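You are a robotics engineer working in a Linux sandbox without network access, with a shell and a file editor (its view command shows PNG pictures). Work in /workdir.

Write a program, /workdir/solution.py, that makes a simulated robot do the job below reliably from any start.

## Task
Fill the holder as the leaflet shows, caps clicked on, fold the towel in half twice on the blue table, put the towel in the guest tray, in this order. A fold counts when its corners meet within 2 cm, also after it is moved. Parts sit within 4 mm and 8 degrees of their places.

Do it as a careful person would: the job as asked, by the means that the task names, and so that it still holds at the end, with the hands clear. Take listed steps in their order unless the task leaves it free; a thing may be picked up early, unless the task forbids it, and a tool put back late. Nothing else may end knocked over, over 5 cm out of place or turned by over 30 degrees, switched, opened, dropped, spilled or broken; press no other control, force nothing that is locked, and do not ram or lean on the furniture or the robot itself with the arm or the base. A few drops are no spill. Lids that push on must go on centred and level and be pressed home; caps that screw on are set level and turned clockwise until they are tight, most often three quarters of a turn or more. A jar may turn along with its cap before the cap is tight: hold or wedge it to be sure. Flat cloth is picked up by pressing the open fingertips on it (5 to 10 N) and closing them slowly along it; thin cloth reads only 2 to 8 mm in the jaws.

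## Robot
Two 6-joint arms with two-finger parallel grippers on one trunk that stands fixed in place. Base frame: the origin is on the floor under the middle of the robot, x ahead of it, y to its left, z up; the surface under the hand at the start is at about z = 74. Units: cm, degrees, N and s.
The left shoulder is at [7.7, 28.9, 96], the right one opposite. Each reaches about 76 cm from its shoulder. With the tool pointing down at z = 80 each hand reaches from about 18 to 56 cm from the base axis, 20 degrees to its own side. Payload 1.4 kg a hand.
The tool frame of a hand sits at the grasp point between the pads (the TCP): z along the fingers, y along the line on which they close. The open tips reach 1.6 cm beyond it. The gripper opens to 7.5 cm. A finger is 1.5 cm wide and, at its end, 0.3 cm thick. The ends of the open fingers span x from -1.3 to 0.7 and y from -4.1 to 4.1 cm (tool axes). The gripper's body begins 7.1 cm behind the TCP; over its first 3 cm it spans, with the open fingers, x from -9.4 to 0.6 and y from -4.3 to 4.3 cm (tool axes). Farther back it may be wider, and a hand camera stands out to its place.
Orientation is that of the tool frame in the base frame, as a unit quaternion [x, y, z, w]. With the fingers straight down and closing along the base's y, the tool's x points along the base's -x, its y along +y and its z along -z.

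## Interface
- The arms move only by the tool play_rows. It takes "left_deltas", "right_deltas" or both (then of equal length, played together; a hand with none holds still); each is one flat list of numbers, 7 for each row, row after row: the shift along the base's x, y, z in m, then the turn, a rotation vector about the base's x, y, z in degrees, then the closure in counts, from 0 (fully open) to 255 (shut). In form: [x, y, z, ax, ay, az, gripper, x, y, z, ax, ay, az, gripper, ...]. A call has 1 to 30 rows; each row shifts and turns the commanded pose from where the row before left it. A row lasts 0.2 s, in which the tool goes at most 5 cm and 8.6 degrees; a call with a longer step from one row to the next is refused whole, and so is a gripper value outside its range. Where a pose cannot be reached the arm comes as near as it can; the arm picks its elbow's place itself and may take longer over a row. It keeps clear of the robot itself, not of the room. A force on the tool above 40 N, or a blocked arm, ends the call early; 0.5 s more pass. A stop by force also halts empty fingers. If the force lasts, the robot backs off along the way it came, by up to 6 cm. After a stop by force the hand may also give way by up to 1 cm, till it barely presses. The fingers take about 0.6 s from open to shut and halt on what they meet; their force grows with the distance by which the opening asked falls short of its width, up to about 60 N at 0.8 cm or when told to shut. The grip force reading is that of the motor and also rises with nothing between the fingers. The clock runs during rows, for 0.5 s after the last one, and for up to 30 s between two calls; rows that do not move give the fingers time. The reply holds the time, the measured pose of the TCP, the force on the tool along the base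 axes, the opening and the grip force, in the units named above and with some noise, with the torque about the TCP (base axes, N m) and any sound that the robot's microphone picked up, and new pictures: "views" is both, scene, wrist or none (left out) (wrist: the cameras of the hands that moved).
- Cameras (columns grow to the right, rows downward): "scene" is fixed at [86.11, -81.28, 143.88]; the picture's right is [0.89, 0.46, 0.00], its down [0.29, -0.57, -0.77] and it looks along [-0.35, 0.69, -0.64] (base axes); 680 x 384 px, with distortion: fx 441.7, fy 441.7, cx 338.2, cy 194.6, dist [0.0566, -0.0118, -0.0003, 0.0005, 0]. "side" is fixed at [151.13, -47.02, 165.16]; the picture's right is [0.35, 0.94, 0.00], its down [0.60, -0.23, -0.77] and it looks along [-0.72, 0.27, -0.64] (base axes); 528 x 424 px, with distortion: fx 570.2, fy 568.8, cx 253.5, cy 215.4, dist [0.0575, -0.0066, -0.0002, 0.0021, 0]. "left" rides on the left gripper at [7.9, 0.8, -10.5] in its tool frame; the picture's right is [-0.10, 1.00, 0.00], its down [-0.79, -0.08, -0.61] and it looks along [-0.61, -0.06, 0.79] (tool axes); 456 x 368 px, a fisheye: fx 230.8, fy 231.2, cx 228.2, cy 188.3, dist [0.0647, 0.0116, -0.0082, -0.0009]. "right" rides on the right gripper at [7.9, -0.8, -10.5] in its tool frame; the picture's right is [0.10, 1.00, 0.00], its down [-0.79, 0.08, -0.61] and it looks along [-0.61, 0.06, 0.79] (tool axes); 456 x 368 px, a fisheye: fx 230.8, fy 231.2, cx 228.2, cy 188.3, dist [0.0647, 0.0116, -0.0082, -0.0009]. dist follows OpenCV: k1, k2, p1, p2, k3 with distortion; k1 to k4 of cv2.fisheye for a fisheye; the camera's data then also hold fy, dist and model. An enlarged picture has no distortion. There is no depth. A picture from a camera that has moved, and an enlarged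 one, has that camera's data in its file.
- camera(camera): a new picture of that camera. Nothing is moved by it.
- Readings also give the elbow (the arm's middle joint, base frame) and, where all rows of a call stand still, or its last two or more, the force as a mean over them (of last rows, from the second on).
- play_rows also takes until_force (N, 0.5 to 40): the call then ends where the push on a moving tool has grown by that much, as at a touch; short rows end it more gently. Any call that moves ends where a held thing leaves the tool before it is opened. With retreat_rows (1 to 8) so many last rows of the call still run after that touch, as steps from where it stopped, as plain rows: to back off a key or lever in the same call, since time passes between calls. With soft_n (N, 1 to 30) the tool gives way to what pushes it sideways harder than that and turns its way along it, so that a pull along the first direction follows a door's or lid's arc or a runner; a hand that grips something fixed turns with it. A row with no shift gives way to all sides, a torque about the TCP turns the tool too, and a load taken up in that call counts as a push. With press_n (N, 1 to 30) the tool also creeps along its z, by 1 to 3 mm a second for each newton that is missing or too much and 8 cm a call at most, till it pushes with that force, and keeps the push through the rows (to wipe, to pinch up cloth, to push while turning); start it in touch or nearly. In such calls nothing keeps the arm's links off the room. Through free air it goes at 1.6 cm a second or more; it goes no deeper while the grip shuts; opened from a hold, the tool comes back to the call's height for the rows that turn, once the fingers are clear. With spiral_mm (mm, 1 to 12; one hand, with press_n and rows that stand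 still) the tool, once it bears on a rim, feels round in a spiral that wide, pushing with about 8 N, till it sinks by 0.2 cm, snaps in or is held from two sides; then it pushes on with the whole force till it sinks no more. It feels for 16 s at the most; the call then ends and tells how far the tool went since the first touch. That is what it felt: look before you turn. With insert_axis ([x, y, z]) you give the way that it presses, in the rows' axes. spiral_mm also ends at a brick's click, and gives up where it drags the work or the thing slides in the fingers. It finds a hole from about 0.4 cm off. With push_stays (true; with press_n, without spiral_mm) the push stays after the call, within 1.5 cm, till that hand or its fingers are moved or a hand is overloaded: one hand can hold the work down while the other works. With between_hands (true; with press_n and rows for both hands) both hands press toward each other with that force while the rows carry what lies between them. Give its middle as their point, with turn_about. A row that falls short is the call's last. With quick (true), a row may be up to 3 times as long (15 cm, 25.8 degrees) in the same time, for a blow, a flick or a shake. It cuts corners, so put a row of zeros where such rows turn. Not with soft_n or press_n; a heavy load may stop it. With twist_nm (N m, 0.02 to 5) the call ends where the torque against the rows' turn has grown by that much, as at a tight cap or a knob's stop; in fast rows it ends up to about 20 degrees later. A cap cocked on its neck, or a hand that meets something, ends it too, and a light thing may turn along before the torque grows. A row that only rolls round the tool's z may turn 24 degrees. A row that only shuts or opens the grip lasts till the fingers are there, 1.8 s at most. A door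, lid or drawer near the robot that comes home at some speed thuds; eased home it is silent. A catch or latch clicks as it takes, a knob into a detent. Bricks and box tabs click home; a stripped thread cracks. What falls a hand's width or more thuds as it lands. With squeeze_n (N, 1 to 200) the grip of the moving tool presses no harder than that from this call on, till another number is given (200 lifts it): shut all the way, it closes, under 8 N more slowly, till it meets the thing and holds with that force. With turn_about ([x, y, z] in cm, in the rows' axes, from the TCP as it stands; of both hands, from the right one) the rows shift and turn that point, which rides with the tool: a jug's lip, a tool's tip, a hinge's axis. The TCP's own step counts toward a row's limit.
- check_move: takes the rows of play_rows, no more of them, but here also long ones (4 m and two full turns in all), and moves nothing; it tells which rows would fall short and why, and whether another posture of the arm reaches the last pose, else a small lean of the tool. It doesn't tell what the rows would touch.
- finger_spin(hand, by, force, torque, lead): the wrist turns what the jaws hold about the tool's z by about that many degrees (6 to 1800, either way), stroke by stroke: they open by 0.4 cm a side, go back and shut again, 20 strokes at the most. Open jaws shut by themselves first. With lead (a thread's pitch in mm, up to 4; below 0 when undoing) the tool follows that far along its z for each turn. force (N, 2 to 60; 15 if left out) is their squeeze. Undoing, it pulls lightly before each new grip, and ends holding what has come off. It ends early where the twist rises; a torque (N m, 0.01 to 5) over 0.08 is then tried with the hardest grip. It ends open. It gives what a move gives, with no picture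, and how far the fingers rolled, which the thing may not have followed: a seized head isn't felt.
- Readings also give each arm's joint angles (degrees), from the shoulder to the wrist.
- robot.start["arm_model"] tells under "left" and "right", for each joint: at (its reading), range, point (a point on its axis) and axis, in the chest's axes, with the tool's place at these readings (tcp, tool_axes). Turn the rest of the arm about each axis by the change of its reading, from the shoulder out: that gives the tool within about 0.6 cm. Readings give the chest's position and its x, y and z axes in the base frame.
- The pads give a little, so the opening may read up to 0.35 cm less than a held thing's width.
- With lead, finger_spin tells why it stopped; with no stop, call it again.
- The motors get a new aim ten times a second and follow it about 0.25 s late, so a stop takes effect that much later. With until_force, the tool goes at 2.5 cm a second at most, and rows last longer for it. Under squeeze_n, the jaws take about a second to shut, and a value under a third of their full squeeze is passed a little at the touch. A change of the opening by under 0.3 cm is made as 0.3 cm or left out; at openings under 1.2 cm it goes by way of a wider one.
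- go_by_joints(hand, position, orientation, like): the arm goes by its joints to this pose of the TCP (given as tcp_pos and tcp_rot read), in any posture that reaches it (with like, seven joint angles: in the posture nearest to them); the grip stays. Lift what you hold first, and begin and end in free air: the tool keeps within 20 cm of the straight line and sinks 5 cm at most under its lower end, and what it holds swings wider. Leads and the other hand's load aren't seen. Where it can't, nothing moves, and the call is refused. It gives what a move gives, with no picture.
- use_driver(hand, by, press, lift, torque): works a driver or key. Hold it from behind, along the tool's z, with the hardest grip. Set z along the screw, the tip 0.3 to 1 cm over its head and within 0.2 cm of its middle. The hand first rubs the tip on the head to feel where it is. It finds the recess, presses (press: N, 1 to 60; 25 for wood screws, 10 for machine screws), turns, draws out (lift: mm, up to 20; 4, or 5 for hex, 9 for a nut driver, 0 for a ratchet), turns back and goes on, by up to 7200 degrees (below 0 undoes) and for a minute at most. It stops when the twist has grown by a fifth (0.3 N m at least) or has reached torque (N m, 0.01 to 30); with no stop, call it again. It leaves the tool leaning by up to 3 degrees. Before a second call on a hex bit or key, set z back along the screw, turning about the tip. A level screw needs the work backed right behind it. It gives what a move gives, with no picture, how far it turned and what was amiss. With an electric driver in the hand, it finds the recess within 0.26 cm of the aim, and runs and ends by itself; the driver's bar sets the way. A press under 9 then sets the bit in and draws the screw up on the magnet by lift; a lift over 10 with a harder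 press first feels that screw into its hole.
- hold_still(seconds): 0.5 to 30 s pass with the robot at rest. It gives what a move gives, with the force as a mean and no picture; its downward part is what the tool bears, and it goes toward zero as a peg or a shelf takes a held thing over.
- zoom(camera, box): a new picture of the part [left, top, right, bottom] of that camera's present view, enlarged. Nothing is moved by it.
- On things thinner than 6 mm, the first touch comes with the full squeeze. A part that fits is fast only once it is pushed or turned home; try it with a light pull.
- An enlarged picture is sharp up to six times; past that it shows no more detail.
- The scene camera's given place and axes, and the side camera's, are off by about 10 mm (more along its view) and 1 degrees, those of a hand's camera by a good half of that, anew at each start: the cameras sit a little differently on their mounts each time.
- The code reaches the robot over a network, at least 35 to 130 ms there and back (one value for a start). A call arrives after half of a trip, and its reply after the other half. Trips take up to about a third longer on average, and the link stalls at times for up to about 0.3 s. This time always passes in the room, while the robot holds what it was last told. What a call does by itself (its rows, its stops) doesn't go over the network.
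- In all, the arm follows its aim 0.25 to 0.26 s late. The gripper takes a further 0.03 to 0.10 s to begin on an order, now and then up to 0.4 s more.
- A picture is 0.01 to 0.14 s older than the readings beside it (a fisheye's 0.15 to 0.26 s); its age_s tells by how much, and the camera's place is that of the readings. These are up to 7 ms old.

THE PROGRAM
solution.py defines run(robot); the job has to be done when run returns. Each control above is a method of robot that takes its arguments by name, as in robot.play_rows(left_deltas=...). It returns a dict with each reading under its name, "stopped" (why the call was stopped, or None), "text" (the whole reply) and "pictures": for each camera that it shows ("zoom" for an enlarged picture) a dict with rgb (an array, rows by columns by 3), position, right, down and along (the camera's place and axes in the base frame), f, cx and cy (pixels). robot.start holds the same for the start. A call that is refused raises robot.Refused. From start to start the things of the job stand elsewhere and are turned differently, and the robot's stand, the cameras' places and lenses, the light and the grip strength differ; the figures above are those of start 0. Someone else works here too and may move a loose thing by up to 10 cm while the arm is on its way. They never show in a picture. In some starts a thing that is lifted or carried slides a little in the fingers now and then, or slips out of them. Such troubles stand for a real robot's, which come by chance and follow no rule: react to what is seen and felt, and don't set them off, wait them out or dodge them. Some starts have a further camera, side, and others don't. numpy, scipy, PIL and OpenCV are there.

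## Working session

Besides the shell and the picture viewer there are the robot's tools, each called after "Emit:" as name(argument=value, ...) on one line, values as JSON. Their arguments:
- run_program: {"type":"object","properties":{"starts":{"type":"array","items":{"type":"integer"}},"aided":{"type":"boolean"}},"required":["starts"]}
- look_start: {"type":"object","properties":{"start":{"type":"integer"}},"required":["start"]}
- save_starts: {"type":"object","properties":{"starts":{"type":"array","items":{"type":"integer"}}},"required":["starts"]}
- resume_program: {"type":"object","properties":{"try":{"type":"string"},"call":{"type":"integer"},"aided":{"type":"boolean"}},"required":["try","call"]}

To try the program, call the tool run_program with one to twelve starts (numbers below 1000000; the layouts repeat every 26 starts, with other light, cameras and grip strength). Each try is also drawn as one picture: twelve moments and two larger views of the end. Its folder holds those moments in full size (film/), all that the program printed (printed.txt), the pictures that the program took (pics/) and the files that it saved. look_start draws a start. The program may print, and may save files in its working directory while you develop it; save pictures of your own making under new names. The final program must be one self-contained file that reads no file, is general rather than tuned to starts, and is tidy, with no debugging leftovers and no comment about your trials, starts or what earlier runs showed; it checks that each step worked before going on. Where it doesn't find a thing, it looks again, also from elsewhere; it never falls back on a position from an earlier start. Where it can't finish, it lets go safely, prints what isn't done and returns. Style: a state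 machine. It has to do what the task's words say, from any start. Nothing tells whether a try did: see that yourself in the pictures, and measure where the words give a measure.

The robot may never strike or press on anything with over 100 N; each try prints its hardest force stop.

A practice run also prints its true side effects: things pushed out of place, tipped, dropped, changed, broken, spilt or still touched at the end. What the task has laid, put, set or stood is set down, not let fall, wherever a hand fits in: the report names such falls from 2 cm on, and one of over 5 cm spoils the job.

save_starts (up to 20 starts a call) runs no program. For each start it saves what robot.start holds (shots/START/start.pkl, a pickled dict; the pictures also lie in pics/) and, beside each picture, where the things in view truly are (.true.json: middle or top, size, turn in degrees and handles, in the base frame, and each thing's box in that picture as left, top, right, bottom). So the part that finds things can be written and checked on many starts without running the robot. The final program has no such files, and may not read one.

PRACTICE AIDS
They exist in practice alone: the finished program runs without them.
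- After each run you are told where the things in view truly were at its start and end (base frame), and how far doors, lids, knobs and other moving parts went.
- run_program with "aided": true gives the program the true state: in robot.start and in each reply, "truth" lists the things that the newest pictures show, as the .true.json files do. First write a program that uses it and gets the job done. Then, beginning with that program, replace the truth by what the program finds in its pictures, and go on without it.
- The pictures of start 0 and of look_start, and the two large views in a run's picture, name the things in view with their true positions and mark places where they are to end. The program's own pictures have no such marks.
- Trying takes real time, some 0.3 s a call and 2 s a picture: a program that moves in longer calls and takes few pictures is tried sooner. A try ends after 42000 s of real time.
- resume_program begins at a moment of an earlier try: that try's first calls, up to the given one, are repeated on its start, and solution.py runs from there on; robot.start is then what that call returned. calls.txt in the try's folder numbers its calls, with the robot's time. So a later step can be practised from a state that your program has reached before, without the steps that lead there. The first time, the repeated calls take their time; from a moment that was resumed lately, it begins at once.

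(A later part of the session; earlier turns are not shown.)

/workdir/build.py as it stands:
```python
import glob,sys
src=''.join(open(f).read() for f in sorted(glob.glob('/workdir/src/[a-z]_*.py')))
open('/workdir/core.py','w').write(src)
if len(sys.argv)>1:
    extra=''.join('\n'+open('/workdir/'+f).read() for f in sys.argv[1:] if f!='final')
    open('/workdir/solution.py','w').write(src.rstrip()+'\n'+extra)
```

```bash
cd /workdir && wc -l src/*.py dev.py build.py && cat src/a_geometry.py src/b_vision.py
```

```text
  191 src/a_geometry.py
  361 src/b_vision.py
  172 src/c_calibration.py
  347 src/d_scene.py
  242 src/e_arm.py
  243 src/f_holder.py
   84 src/h_job.py
   42 dev.py
    6 build.py
 1688 total
"""Fill the bottle holder, click the caps on, fold the towel twice and lay it in the guest tray.

The cameras calibrate the arms on the things that stand on the table; a state machine then works
through the job and looks after every step. Units: cm, degrees, N. Poses are 4 x 4 matrices.
"""
import cv2
import numpy as np
from scipy import ndimage
from scipy.spatial import cKDTree
from scipy.spatial.transform import Rotation

HANDS = ('left', 'right')
UP = np.array([0.0, 0.0, 1.0])
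TABLE_Z = 74.0


class Trouble(Exception):
    """A step did not go as planned; the state machine decides what comes next."""


# ---------------------------------------------------------------------------------------------
# Geometry
# ---------------------------------------------------------------------------------------------

def norm(v):
    return np.linalg.norm(v, axis=-1)


def unit(v):
    return v / (norm(v)[..., None] + 1e-12)


def wrap(degrees):
    return (degrees + 180) % 360 - 180


def azimuth(v):
    return np.degrees(np.arctan2(v[..., 1], v[..., 0]))


def level(degrees):
    """The level unit vector with this azimuth."""
    a = np.radians(degrees)
    return np.stack([np.cos(a), np.sin(a), 0 * a], -1)


def at_height(point, z):
    return np.array([point[0], point[1], z], float)


def shift(v):
    v = np.asarray(v, float)
    pose = np.tile(np.eye(4), v.shape[:-1] + (1, 1))
    pose[..., :3, 3] = v
    return pose


def turn(axis, degrees):
    """Rotation about x (0), y (1) or z (2); takes arrays of angles too."""
    a = np.radians(degrees)
    i, j = (axis + 1) % 3, (axis + 2) % 3
    pose = np.tile(np.eye(4), np.shape(a) + (1, 1))
    pose[..., i, i] = pose[..., j, j] = np.cos(a)
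    pose[..., j, i] = np.sin(a)
    pose[..., i, j] = -np.sin(a)
    return pose


def twist(step):
    """Pose from a shift (first three numbers) and a rotation vector (last three)."""
    pose = shift(step[:3])
    pose[:3, :3] = Rotation.from_rotvec(step[3:], degrees=True).as_matrix()
    return pose


def difference(a, b):
    """Shift and rotation vector, along the base axes, that lead from pose a to pose b."""
    spin = Rotation.from_matrix(b[..., :3, :3] @ np.swapaxes(a[..., :3, :3], -1, -2))
    return np.concatenate([b[..., :3, 3] - a[..., :3, 3], spin.as_rotvec(degrees=True)], -1)


def stepped(pose, step):
    """The pose, shifted and turned in place along the base axes."""
    moved = twist(step) @ pose
    moved[:3, 3] = pose[:3, 3] + step[:3]
    return moved


def between(a, b, shares):
    step = difference(a, b)
    return np.array([stepped(a, step * share) for share in shares])


def raised(pose, height):
    return shift(np.multiply.outer(height, UP)) @ pose


def carry(pose, points):
    return np.asarray(points, float) @ np.swapaxes(pose[..., :3, :3], -1, -2) + (
        pose[..., None, :3, 3] if pose.ndim > 2 else pose[:3, 3])


def place(pose):
    return pose[..., :3, 3]


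def flat_pose(x, y, yaw, z=TABLE_Z):
    return shift([x, y, z]) @ turn(2, yaw)


def grid(*axes):
    return np.stack(np.meshgrid(*axes, indexing='ij'), -1).reshape(-1, len(axes)).astype(float)


inverse = np.linalg.inv
FINGERS_DOWN = np.diag([-1.0, 1.0, -1.0, 1.0])


def tool_pose(point, heading, tilt=0.0, roll=0.0):
    """Fingers down, then tilted so that they point toward the heading."""
    return shift(point) @ turn(2, heading) @ turn(1, -np.asarray(tilt)) @ turn(2, roll) @ FINGERS_DOWN


class Linkage:
    """Kinematics of one arm: yaw, three pitches, a sideways swing and a roll."""

    AXES = (2, 1, 1, 1, 0, 2)
    OFFSETS = ((0, 0, 0), (2, 0, 0), (0, 0, 26.4), (24.5, 0, 6), (0, 0, -7.4), (0, 0, 0))
    TCP = np.array([4.4, 0, 16.63])
    # Mass (kg), the link that bears it and its place on that link.
    MASSES = ((1.2, 1, (0, 0, 13.2)), (0.9, 2, (12.2, 0, 3)), (0.45, 3, (0, 0, -3.7)),
              (0.4, 4, (0, 0, -3)), (0.55, 5, (-0.5, 0, -9)))

    def __init__(self, hand):
        self.side = 1 if hand == 'left' else -1
        self.base = np.array([6.0, 30.0 * self.side, 96.0])
        self.low = np.array([-160.5 - 12.5 * self.side, -88, -88, -178, -88, -118])
        self.high = np.array([160.5 - 12.5 * self.side, 118, 85, -2, 88, 118])

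    def angles(self, reading):
        q, side = reading, self.side
        return np.array([-side * q[0], q[1], q[3] - 90, q[4] - 90, side * (q[5] - 90), side * q[6]])

    def links(self, angles):
        """Poses of the six links and of the tool."""
        pose, poses = shift(self.base), []
        for joint, (axis, offset) in enumerate(zip(self.AXES, self.OFFSETS)):
            pose = pose @ shift(offset) @ turn(axis, angles[..., joint])
            poses.append(pose)
        return np.stack(poses + [pose @ FINGERS_DOWN @ shift(self.TCP)], -3)

    def tool(self, angles):
        return self.links(angles)[..., 6, :, :]

    def joint_axes(self, links):
        return np.stack([links[..., joint, :3, axis] for joint, axis in enumerate(self.AXES)], -2)

    def torques(self, angles):
        """What gravity asks of each joint, in N m."""
        links = self.links(angles)
        axes, total = self.joint_axes(links), np.zeros(angles.shape)
        for mass, link, point in self.MASSES:
            lever = place(links[..., link, :, :] @ shift(point))[..., None, :] - place(links)[..., :6, :]
            total += (np.cross(lever, -0.0981 * mass * UP) * axes).sum(-1) * (np.arange(6) <= link)
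        return total

    def solve(self, pose):
        """Joint angles for tool poses, and how far the elbow is bent (below 0: out of reach)."""
        wrist = place(pose @ shift(-self.TCP)) - self.base
        yaw = azimuth(wrist)
        m = turn(2, -yaw) @ pose @ FINGERS_DOWN
        swing = -np.arcsin(np.clip(m[..., 1, 2], -1, 1))
        pitch = np.arctan2(m[..., 0, 2], m[..., 2, 2])
        roll = np.arctan2(m[..., 1, 0], m[..., 1, 1])
        out = norm(wrist[..., :2]) - 2 + 7.4 * np.sin(pitch)
        high = wrist[..., 2] + 7.4 * np.cos(pitch)
        upper, fore = 26.4, np.hypot(24.5, 6)
        cosine = (out ** 2 + high ** 2 - upper ** 2 - fore ** 2) / (2 * upper * fore)
        bend = np.arccos(np.clip(cosine, -1, 1))
        shoulder = np.arctan2(out, high) - np.arctan2(fore * np.sin(bend), upper + fore * np.cos(bend))
        elbow = bend - np.pi / 2 + np.arctan2(6, 24.5)
        rest = np.degrees(np.stack([shoulder, elbow, pitch - shoulder - elbow, swing, roll], -1))
        return (wrap(np.concatenate([np.asarray(yaw)[..., None], rest], -1)),
                np.where(cosine < 1, np.degrees(bend), -99.0))

    def slack(self, angles):
        """Degrees left to the nearest joint limit or to the stretched elbow."""
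        limits = np.minimum(angles - self.low, self.high - angles).min(-1)
        return np.minimum(limits, (angles[..., 2] + 72) / 2)


# ---------------------------------------------------------------------------------------------
# Pictures
# ---------------------------------------------------------------------------------------------

GREEN, ORANGE, BLUE, PINK, PURPLE, WHITE, TABLE, YELLOW, BROWN, OTHER, DARK, UNSEEN = range(12)
BOTTLES = (GREEN, ORANGE, BLUE, PINK, PURPLE)
CAP = WHITE
NAMES = ('shampoo', 'hair oil', 'body wash', 'lotion', 'talc', 'cap')

# Each colour is a segment in the plane of log(R/G) and log(B/G), counted from the table's blue.
PALETTE = ((GREEN, (-0.20, -0.50), (-0.65, -0.68)), (GREEN, (-0.25, -0.35), (-0.55, -0.60)),
           (ORANGE, (0.66, -0.80), (0.85, -1.45)), (BLUE, (-0.33, 0.20), (-0.65, 0.33)),
           (PINK, (0.60, -0.04), (0.85, 0.05)), (PURPLE, (0.45, 0.27), (0.62, 0.46)),
           (WHITE, (0.19, -0.20), (0.27, -0.33)), (TABLE, (-0.06, 0.03), (0.04, -0.04)),
           (YELLOW, (0.39, -0.75), (0.50, -1.60)), (BROWN, (0.50, -0.52), (0.58, -0.66)),
           (OTHER, (0.30, -0.48), (0.34, -0.56)))
RING_COLOURS = ((GREEN, TABLE), (ORANGE, BROWN), (BLUE, TABLE), (PINK, PURPLE), (PURPLE, PINK, TABLE))

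# Round things as (radius, height) from their foot.
BODY = ((1.45, 0.0), (1.6, 0.2), (1.6, 5.6), (1.28, 6.2))
NECK = ((0.72, 6.2), (0.72, 7.0), (0.57, 7.2))
SHAKER = ((1.45, 0.0), (1.6, 0.2), (1.6, 6.2), (1.5, 6.6))
LID = ((1.25, 0.0), (1.25, 1.55), (1.1, 1.7))
RING = ((2.2, 0.0),)
CIRCLE = level(np.arange(0.0, 360.0, 10.0))


def colour_table():
    chroma = grid(*[(np.arange(256) - 128) / 64] * 2)
    distance = np.full((len(chroma), DARK), 9.0)
    for colour, start, end in PALETTE:
        along = np.subtract(end, start)
        share = np.clip((chroma - start) @ along / (along @ along), 0, 1)
        distance[:, colour] = np.minimum(distance[:, colour], norm(chroma - start - share[:, None] * along))
    return distance.argmin(1).astype(np.uint8).reshape(256, 256)


COLOUR_TABLE = colour_table()


class View:
    """A picture with its lens, its camera's pose and a colour label for each pixel."""

    def __init__(self, picture, blue=None):
        u, _, vt = np.linalg.svd(np.c_[picture['right'], picture['down'], picture['along']])
        self.given = shift(picture['position'])
        self.given[:3, :3] = u @ vt
        self.pose = self.given
        self.focal = np.array([picture['f'], picture.get('fy', picture['f'])], float)
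        self.centre = np.array([picture['cx'], picture['cy']], float)
        self.fisheye = picture.get('model') == 'fisheye'
        self.k = np.zeros(5) if picture.get('dist') is None else np.array(picture['dist'], float)
        self.image = cv2.GaussianBlur(picture['rgb'].astype(np.float32), (0, 0), 0.7)
        self.size = np.array(self.image.shape[1::-1])
        logs, light = np.log(self.image + 4), self.image.max(-1)
        chroma = logs[..., ::2] - logs[..., 1:2]
        self.blue = self.table_blue(chroma[::3, ::3].reshape(-1, 2), light[::3, ::3].ravel(), blue)
        index = np.clip((chroma - self.blue[:2]) * 64 + 128.5, 0, 255).astype(np.uint8)
        self.labels = COLOUR_TABLE[index[..., 0], index[..., 1]]
        dull = np.isin(self.labels, (WHITE, OTHER, BROWN))
        dark = (light < self.blue[2] * np.where(dull, 0.62, 0.22)).astype(np.uint8)
        self.labels[dark > 0] = OTHER
        self.labels[cv2.morphologyEx(dark, cv2.MORPH_OPEN, np.ones((4, 4), np.uint8)) & dark > 0] = DARK

    @staticmethod
    def table_blue(chroma, light, known):
        """Chroma and brightness of the table in this picture: the reference for all colours."""
        guess = np.array([-0.21, 0.18, 105.0]) if known is None else known
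        near = (norm(chroma - guess[:2]) < (0.2 if known is None else 0.06)) & (light > 40)
        if near.mean() < (0.03 if known is None else 0.08):
            return guess
        for _ in range(5):
            middle = np.median(chroma[near], 0)
            near = (norm(chroma - middle) < 0.09) & (light > 40)
        return np.r_[middle, np.median(light[near])]

    @property
    def eye(self):
        return self.pose[:3, 3]

    def scale(self, point):
        """Pixels to the cm at that point."""
        return self.focal[0] / norm(point - self.eye)

    def project(self, points):
        local = (np.asarray(points, float) - self.eye) @ self.pose[:3, :3]
        k, side = self.k, local[..., :2]
        if self.fisheye:
            radius = norm(side) + 1e-9
            angle = np.minimum(np.arctan2(radius, local[..., 2]), 1.5)
            xy = side * (angle * np.polyval(np.r_[k[::-1], 1], angle ** 2) / radius)[..., None]
        else:
            xy = self.distort(np.clip(side / np.maximum(local[..., 2:], 1e-3), -9, 9))
        return xy * self.focal + self.centre

    def distort(self, xy):
        k, square = self.k, np.minimum((xy ** 2).sum(-1, keepdims=True), 2)
        radial = 1 + square * (k[0] + square * (k[1] + square * k[4]))
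        return xy * (radial + 2 * (xy @ k[[3, 2]])[..., None]) + square * k[[3, 2]]

    def bearing(self, pixels):
        """Unit vectors in the camera's own axes."""
        seen = (np.asarray(pixels, float) - self.centre) / self.focal
        if self.fisheye:
            radius = angle = norm(seen)[..., None] + 1e-9
            for _ in range(8):
                angle = radius / np.polyval(np.r_[self.k[::-1], 1], angle ** 2)
            return np.concatenate([seen / radius * np.sin(angle), np.cos(angle)], -1)
        xy = seen
        for _ in range(6):
            xy = xy + seen - self.distort(xy)
        return unit(np.concatenate([xy, np.ones_like(xy[..., :1])], -1))

    def ray(self, pixels):
        return self.bearing(pixels) @ self.pose[:3, :3].T

    def on_plane(self, pixels, z):
        ray = self.ray(pixels)
        return self.eye + ray * (z - self.eye[2]) / ray[..., 2:]

    @staticmethod
    def sample(image, pixels, fill=0, blend=cv2.INTER_LINEAR):
        flat = np.asarray(pixels, np.float32).reshape(-1, 2)
        rows = np.resize(flat, (len(flat) // 512 + 1, 512, 2))
        values = cv2.remap(image, rows, None, blend, borderMode=cv2.BORDER_CONSTANT, borderValue=(fill,) * 3)
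        return values.reshape(-1, *image.shape[2:])[:len(flat)].reshape(np.shape(pixels)[:-1] + image.shape[2:])

    def label(self, pixels):
        return self.sample(self.labels, pixels, UNSEEN, cv2.INTER_NEAREST)

    def label_at(self, points):
        return self.label(self.project(points))

    def hull(self, points):
        return cv2.convexHull(self.project(points).astype(np.float32))[:, 0]


def solid(profile):
    return np.concatenate([CIRCLE * radius + height * UP for radius, height in profile])


def shape_of(kind):
    """Parts of a thing, each as profile, colours and the height under which it is ignored."""
    if kind == CAP:
        return [(LID, (WHITE,), -1)]
    if kind == PURPLE:
        return [(SHAKER, (PURPLE, WHITE), -1)]
    return [(BODY, (kind, WHITE), -1), (NECK, (WHITE,), -1)]


def middle_of(kind):
    return UP * (0.85 if kind == CAP else 3.3)


def hulls_of(view, shape, pose):
    return [view.hull(carry(pose, solid(profile))) for profile, _, _ in shape]


def inside(polygon, pixels, margin=0.0):
    """Which pixels lie in a convex polygon that has been grown by the margin."""
    sides = np.roll(polygon, -1, 0) - polygon
    outward = unit(np.c_[sides[:, 1], -sides[:, 0]])
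    return ((pixels[:, None] - polygon) * outward).sum(-1).max(1) < margin


def silhouette(view, profile, pose, count):
    """Evenly spread points on a part's outline, in its own axes, and their normals in the picture."""
    points = solid(profile)
    pixels = view.project(carry(pose, points))
    start = cv2.convexHull(pixels.astype(np.float32), returnPoints=False)[:, 0]
    end = np.roll(start, -1)
    sides = pixels[end] - pixels[start]
    way = np.r_[0, np.cumsum(norm(sides) + 1e-9)]
    steps = (np.arange(count) + 0.5) / count * way[-1]
    k = np.searchsorted(way, steps) - 1
    share = ((steps - way[k]) / (way[k + 1] - way[k]))[:, None]
    return points[start[k]] * (1 - share) + points[end[k]] * share, unit(np.c_[sides[k, 1], -sides[k, 0]])


def find_edges(view, pixels, normals, reach, colours):
    """How far along each normal the given colours end, and how clear that edge is (0 to 1)."""
    step = max(0.5, reach / 14)
    width = max(2, round(2.5 / step))
    count = int(reach / step) + width + 3
    way = np.arange(-count, count + 1) * step
    lines = pixels[:, None] + normals[:, None] * way[:, None]
    labels = view.label(lines)
    kernel = np.r_[np.ones(width), 0, -np.ones(width)] / width
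    drop, plain = (ndimage.correlate1d(np.isin(labels, some).astype(float), kernel, axis=1, mode='nearest')
                   * (abs(way) <= reach) for some in (colours, colours[:1]))
    drop = np.where(drop.max(1, keepdims=True) > 0.7, drop, np.maximum(drop, plain))
    hidden = ndimage.correlate1d((labels >= DARK).astype(float), np.maximum(-kernel, 0), axis=1, mode='nearest')
    best = (drop * (1 - 0.4 * (way / reach) ** 2)).argmax(1)
    slope = norm(np.gradient(view.sample(view.image, lines), axis=1))
    offset = way[best]
    for _ in range(3):
        weight = slope ** 2 * np.exp(-0.5 * ((way - offset[:, None]) / max(1.5, step * 1.2)) ** 2) + 1e-9
        offset = weight @ way / weight.sum(1)
    row = np.arange(len(pixels))
    return offset, np.clip((drop[row, best] - 0.4) / 0.4, 0, 1) * (hidden[row, best] < 0.6)


def trace(view, shape, pose, reach, covers):
    """A thing's visible outline: its points, their normals, the measured pixels and their weights."""
    hulls, found = hulls_of(view, shape, pose), []
    for index, (profile, colours, floor) in enumerate(shape):
        points, normals = silhouette(view, profile, pose, 24 if index else 48)
        pixels = view.project(carry(pose, points))
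        keep = points[:, 2] > floor
        for hull in list(covers) + hulls[index + 1:]:
            keep &= ~inside(hull, pixels, 1.5)
        if keep.any():
            offset, weight = find_edges(view, pixels[keep], normals[keep], reach, colours)
            found.append((points[keep], normals[keep], pixels[keep] + normals[keep] * offset[:, None], weight))
    return [np.concatenate(column) for column in zip(*found)]


def fit_outline(view, shape, pose, freedom, reach, covers=()):
    """Moves a thing within the given freedoms (steps of one sigma) till its outline fits the picture.

    Gives the pose, the share of the outline that fits, and the sum of the normals' outer products.
    """
    freedom = np.asarray(freedom, float)
    scale = view.scale(place(pose))
    amounts, nudges = np.zeros(len(freedom)), np.eye(len(freedom)) * 1e-3
    for pixels_off in (max(reach * scale, 3), max(reach * scale / 2.5, 2.5), max(0.12 * scale, 2)):
        outline = trace(view, shape, stepped(pose, amounts @ freedom), pixels_off, covers)
        if not outline or outline[3].sum() < 4:
            return pose, 0.0, np.zeros((2, 2))
        points, normals, measured, clear = outline
        misses = [((view.project(carry(stepped(pose, (amounts + nudge) @ freedom), points)) - measured)
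                   * normals).sum(1) for nudge in np.vstack([0 * amounts, nudges])]
        slopes, change = (np.array(misses[1:]) - misses[0]).T / 1e-3, 0 * amounts
        for widen in (3, 2, 1, 1, 1, 1):
            miss = misses[0] + slopes @ change
            weight = clear / (1 + (miss / (widen * max(pixels_off / 3, 0.8))) ** 2) ** 2
            normal = slopes.T @ (slopes * weight[:, None]) + np.eye(len(amounts))
            change = -np.linalg.solve(normal, amounts + slopes.T @ (weight * misses[0]))
        amounts = amounts + change
    good = clear * (abs(misses[0] + slopes @ change) < max(1.1, 0.09 * scale))
    return stepped(pose, amounts @ freedom), good.sum() / max(len(good), 24), (normals * good[:, None]).T @ normals


def spot(view, shape, pose, reach, covers=()):
    """Fits an outline by sliding it across the line of sight."""
    sight = unit(place(pose) - view.eye)
    across = unit(np.cross(sight, view.pose[:3, 1]))
    freedom = np.c_[5 * np.array([across, np.cross(sight, across)]), np.zeros((2, 3))]
    return fit_outline(view, shape, pose, freedom, reach, covers)


def best_match(view, kind, pose, reach):
    """Slides a standing thing's mask over the labels near its pose: the best pose and its score."""
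    scale = view.scale(place(pose))
    hulls = hulls_of(view, shape_of(kind), pose)
    corners, zoom = np.concatenate(hulls), min(1, 5 / scale)
    rim = max(2, round(0.5 * scale * zoom))
    origin = corners.min(0) - (rim + 1) / zoom
    size = np.ceil((corners.max(0) - origin) * zoom + rim + 2).astype(int)
    if size.max() > 200 or size.min() < 5:
        return pose, -1.0
    masks = [cv2.fillConvexPoly(np.zeros(size[::-1], np.uint8), np.round((hull - origin) * zoom * 16).astype(np.int32),
                                1, shift=4) for hull in hulls]
    whole = np.max(masks, 0)
    inner = cv2.dilate(whole, np.ones((3, 3), np.uint8)) if rim > 2 else whole
    around = cv2.dilate(whole, cv2.getStructuringElement(cv2.MORPH_ELLIPSE, (2 * rim + 1,) * 2)) > inner
    span = int(reach * scale * zoom) + 1
    window = np.stack(np.meshgrid(np.arange(-span, size[0] + span), np.arange(-span, size[1] + span)), -1)
    labels = view.label(window / zoom + origin)

    def cover(mask, values):
        table = np.array([values.get(colour, 0) for colour in range(UNSEEN + 1)], np.float32)
        return cv2.matchTemplate(table[labels], mask.astype(np.float32), cv2.TM_CCORR) / max(mask.sum(), 1)

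    if kind == CAP:
        nearby = {WHITE: 1.2, YELLOW: 0.8, OTHER: 0.6, BROWN: 0.4, DARK: 0.3, UNSEEN: 0.3}
        score = cover(whole, {WHITE: 1}) - cover(around, {**dict.fromkeys(BOTTLES, 0.2), **nearby})
    else:
        body = masks[0] > masks[1] if len(masks) > 1 else whole
        score = (np.minimum(cover(body, {kind: 2.5}), cover(body, {kind: 1, WHITE: 0.8, DARK: 0.3}))
                 - cover(around, {kind: 1.2, WHITE: 0.45, OTHER: 0.25, BROWN: 0.4}))
        if len(masks) > 1:
            score -= 0.25 * (1 - cover(masks[1], {WHITE: 1, OTHER: 0.7}))
    row, column = np.unravel_index(score.argmax(), score.shape)
    middle = place(pose) + middle_of(kind)
    moved = view.on_plane(view.project(middle) + np.array([column - span, row - span]) / zoom, middle[2])
    return shift(moved - middle_of(kind)), float(score[row, column])


def detect(view, kind):
    """All things of a kind that stand on the table: foot, quality and the spread of their normals."""
    _, _, stats, centres = cv2.connectedComponentsWithStats((view.labels == kind).astype(np.uint8))
    middle, found = middle_of(kind), []
    for area, centre in zip(stats[1:, 4], centres[1:]):
        if area < 8 or view.ray(centre)[2] > -0.12:
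            continue
        point = view.on_plane(centre, TABLE_Z + middle[2])
        if norm(point[:2] - (25, 0)) > 85 or not 1.5 < area / view.scale(point) ** 2 < (14 if kind == CAP else 70):
            continue
        pose, score = best_match(view, kind, shift(point - middle), 1.2 if kind == CAP else 3)
        if score < 0.42:
            continue
        pose, quality, spread = spot(view, shape_of(kind), pose, 0.5)
        foot = view.on_plane(view.project(place(pose) + middle), TABLE_Z + middle[2]) - middle
        if quality > 0.4 and all(norm(foot - other[0]) > 2 for other in found):
            found.append((foot, quality * score, spread))
    return sorted(found, key=lambda sighting: -sighting[1])


def match_plan(views, z, template, centre, reach, yaws, cell=0.5):
    """Searches for a flat pattern at height z. Gives x, y, yaw and the score of the best place.

    The template lists groups of points, each with the worth of the colours that may show there.
    """
    margin = int(max(norm(points).max() for points, _ in template) / cell) + 2
    count = 2 * int(reach / cell) + 1
    axis = (np.arange(count + 2 * margin) - margin - count // 2) * cell
    cells = grid(axis + centre[0], axis + centre[1], [z])
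    labels = np.array([view.label_at(cells) for view in views])
    seen = np.maximum((labels < DARK).sum(0), 1)
    maps = []
    for _, values in template:
        table = np.array([values.get(colour, 0) for colour in range(UNSEEN + 1)], np.float32)
        maps.append((table[labels].sum(0) / seen).astype(np.float32).reshape(len(axis), -1))
    best = np.array([0, 0, 0, -np.inf])
    for yaw in yaws:
        score = np.zeros((count, count), np.float32)
        for (points, _), worth in zip(template, maps):
            steps = np.round(points @ turn(2, yaw)[:2, :2].T / cell).astype(int) + margin
            score += sum(worth[i:i + count, j:j + count] for i, j in steps) / len(points)
        score = cv2.GaussianBlur(score, (3, 3), 0.6)
        i, j = np.unravel_index(score.argmax(), score.shape)
        if score[i, j] > best[3]:
            best = np.array([centre[0] + axis[i + margin], centre[1] + axis[j + margin], yaw, score[i, j]])
    return best[:3], best[3]


def fingertip(view, guess, reach=26, fine=4):
    """The pixel of the very end of a dark finger that points up in the picture, if it stands out."""
    left, top = int(guess[0]) - reach, int(guess[1]) - reach
    patch = view.image[top:top + 3 * reach, left:left + 2 * reach].max(-1)
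    light = cv2.resize(patch, None, fx=fine, fy=fine, interpolation=cv2.INTER_CUBIC)
    _, blobs = cv2.connectedComponents((light < 0.6 * view.blue[2]).astype(np.uint8))
    sizes = np.bincount(blobs[-1], minlength=2)[1:]
    finger = blobs == sizes.argmax() + 1
    row = finger.any(1).argmax()
    if not sizes.any() or row < 5 * fine:
        return None
    column = int(np.flatnonzero(finger[row]).mean())
    corner = np.array([max(0, column - 7 * fine), row - 4 * fine])
    window = np.s_[corner[1]:row + 7 * fine, corner[0]:column + 7 * fine]
    near = cv2.dilate(finger.astype(np.uint8), np.ones((4 * fine + 1,) * 2, np.uint8))[window] > 0
    light = light[window]
    if (~near).sum() < 50 or np.percentile(light[~near], 90) > 1.25 * np.percentile(light[~near], 10):
        return None
    rows, columns = np.nonzero(near & (light < (np.median(light[~near]) + np.median(light[finger[window]])) / 2))
    end = rows <= rows.min() + 2 * fine
    tip = rows.min() + np.searchsorted(np.cumsum(np.bincount(rows[end] - rows.min())), fine * fine)
    return (corner + [columns[end].mean() + 0.5, tip + 0.5]) / fine - 0.5 + [left, top]
```

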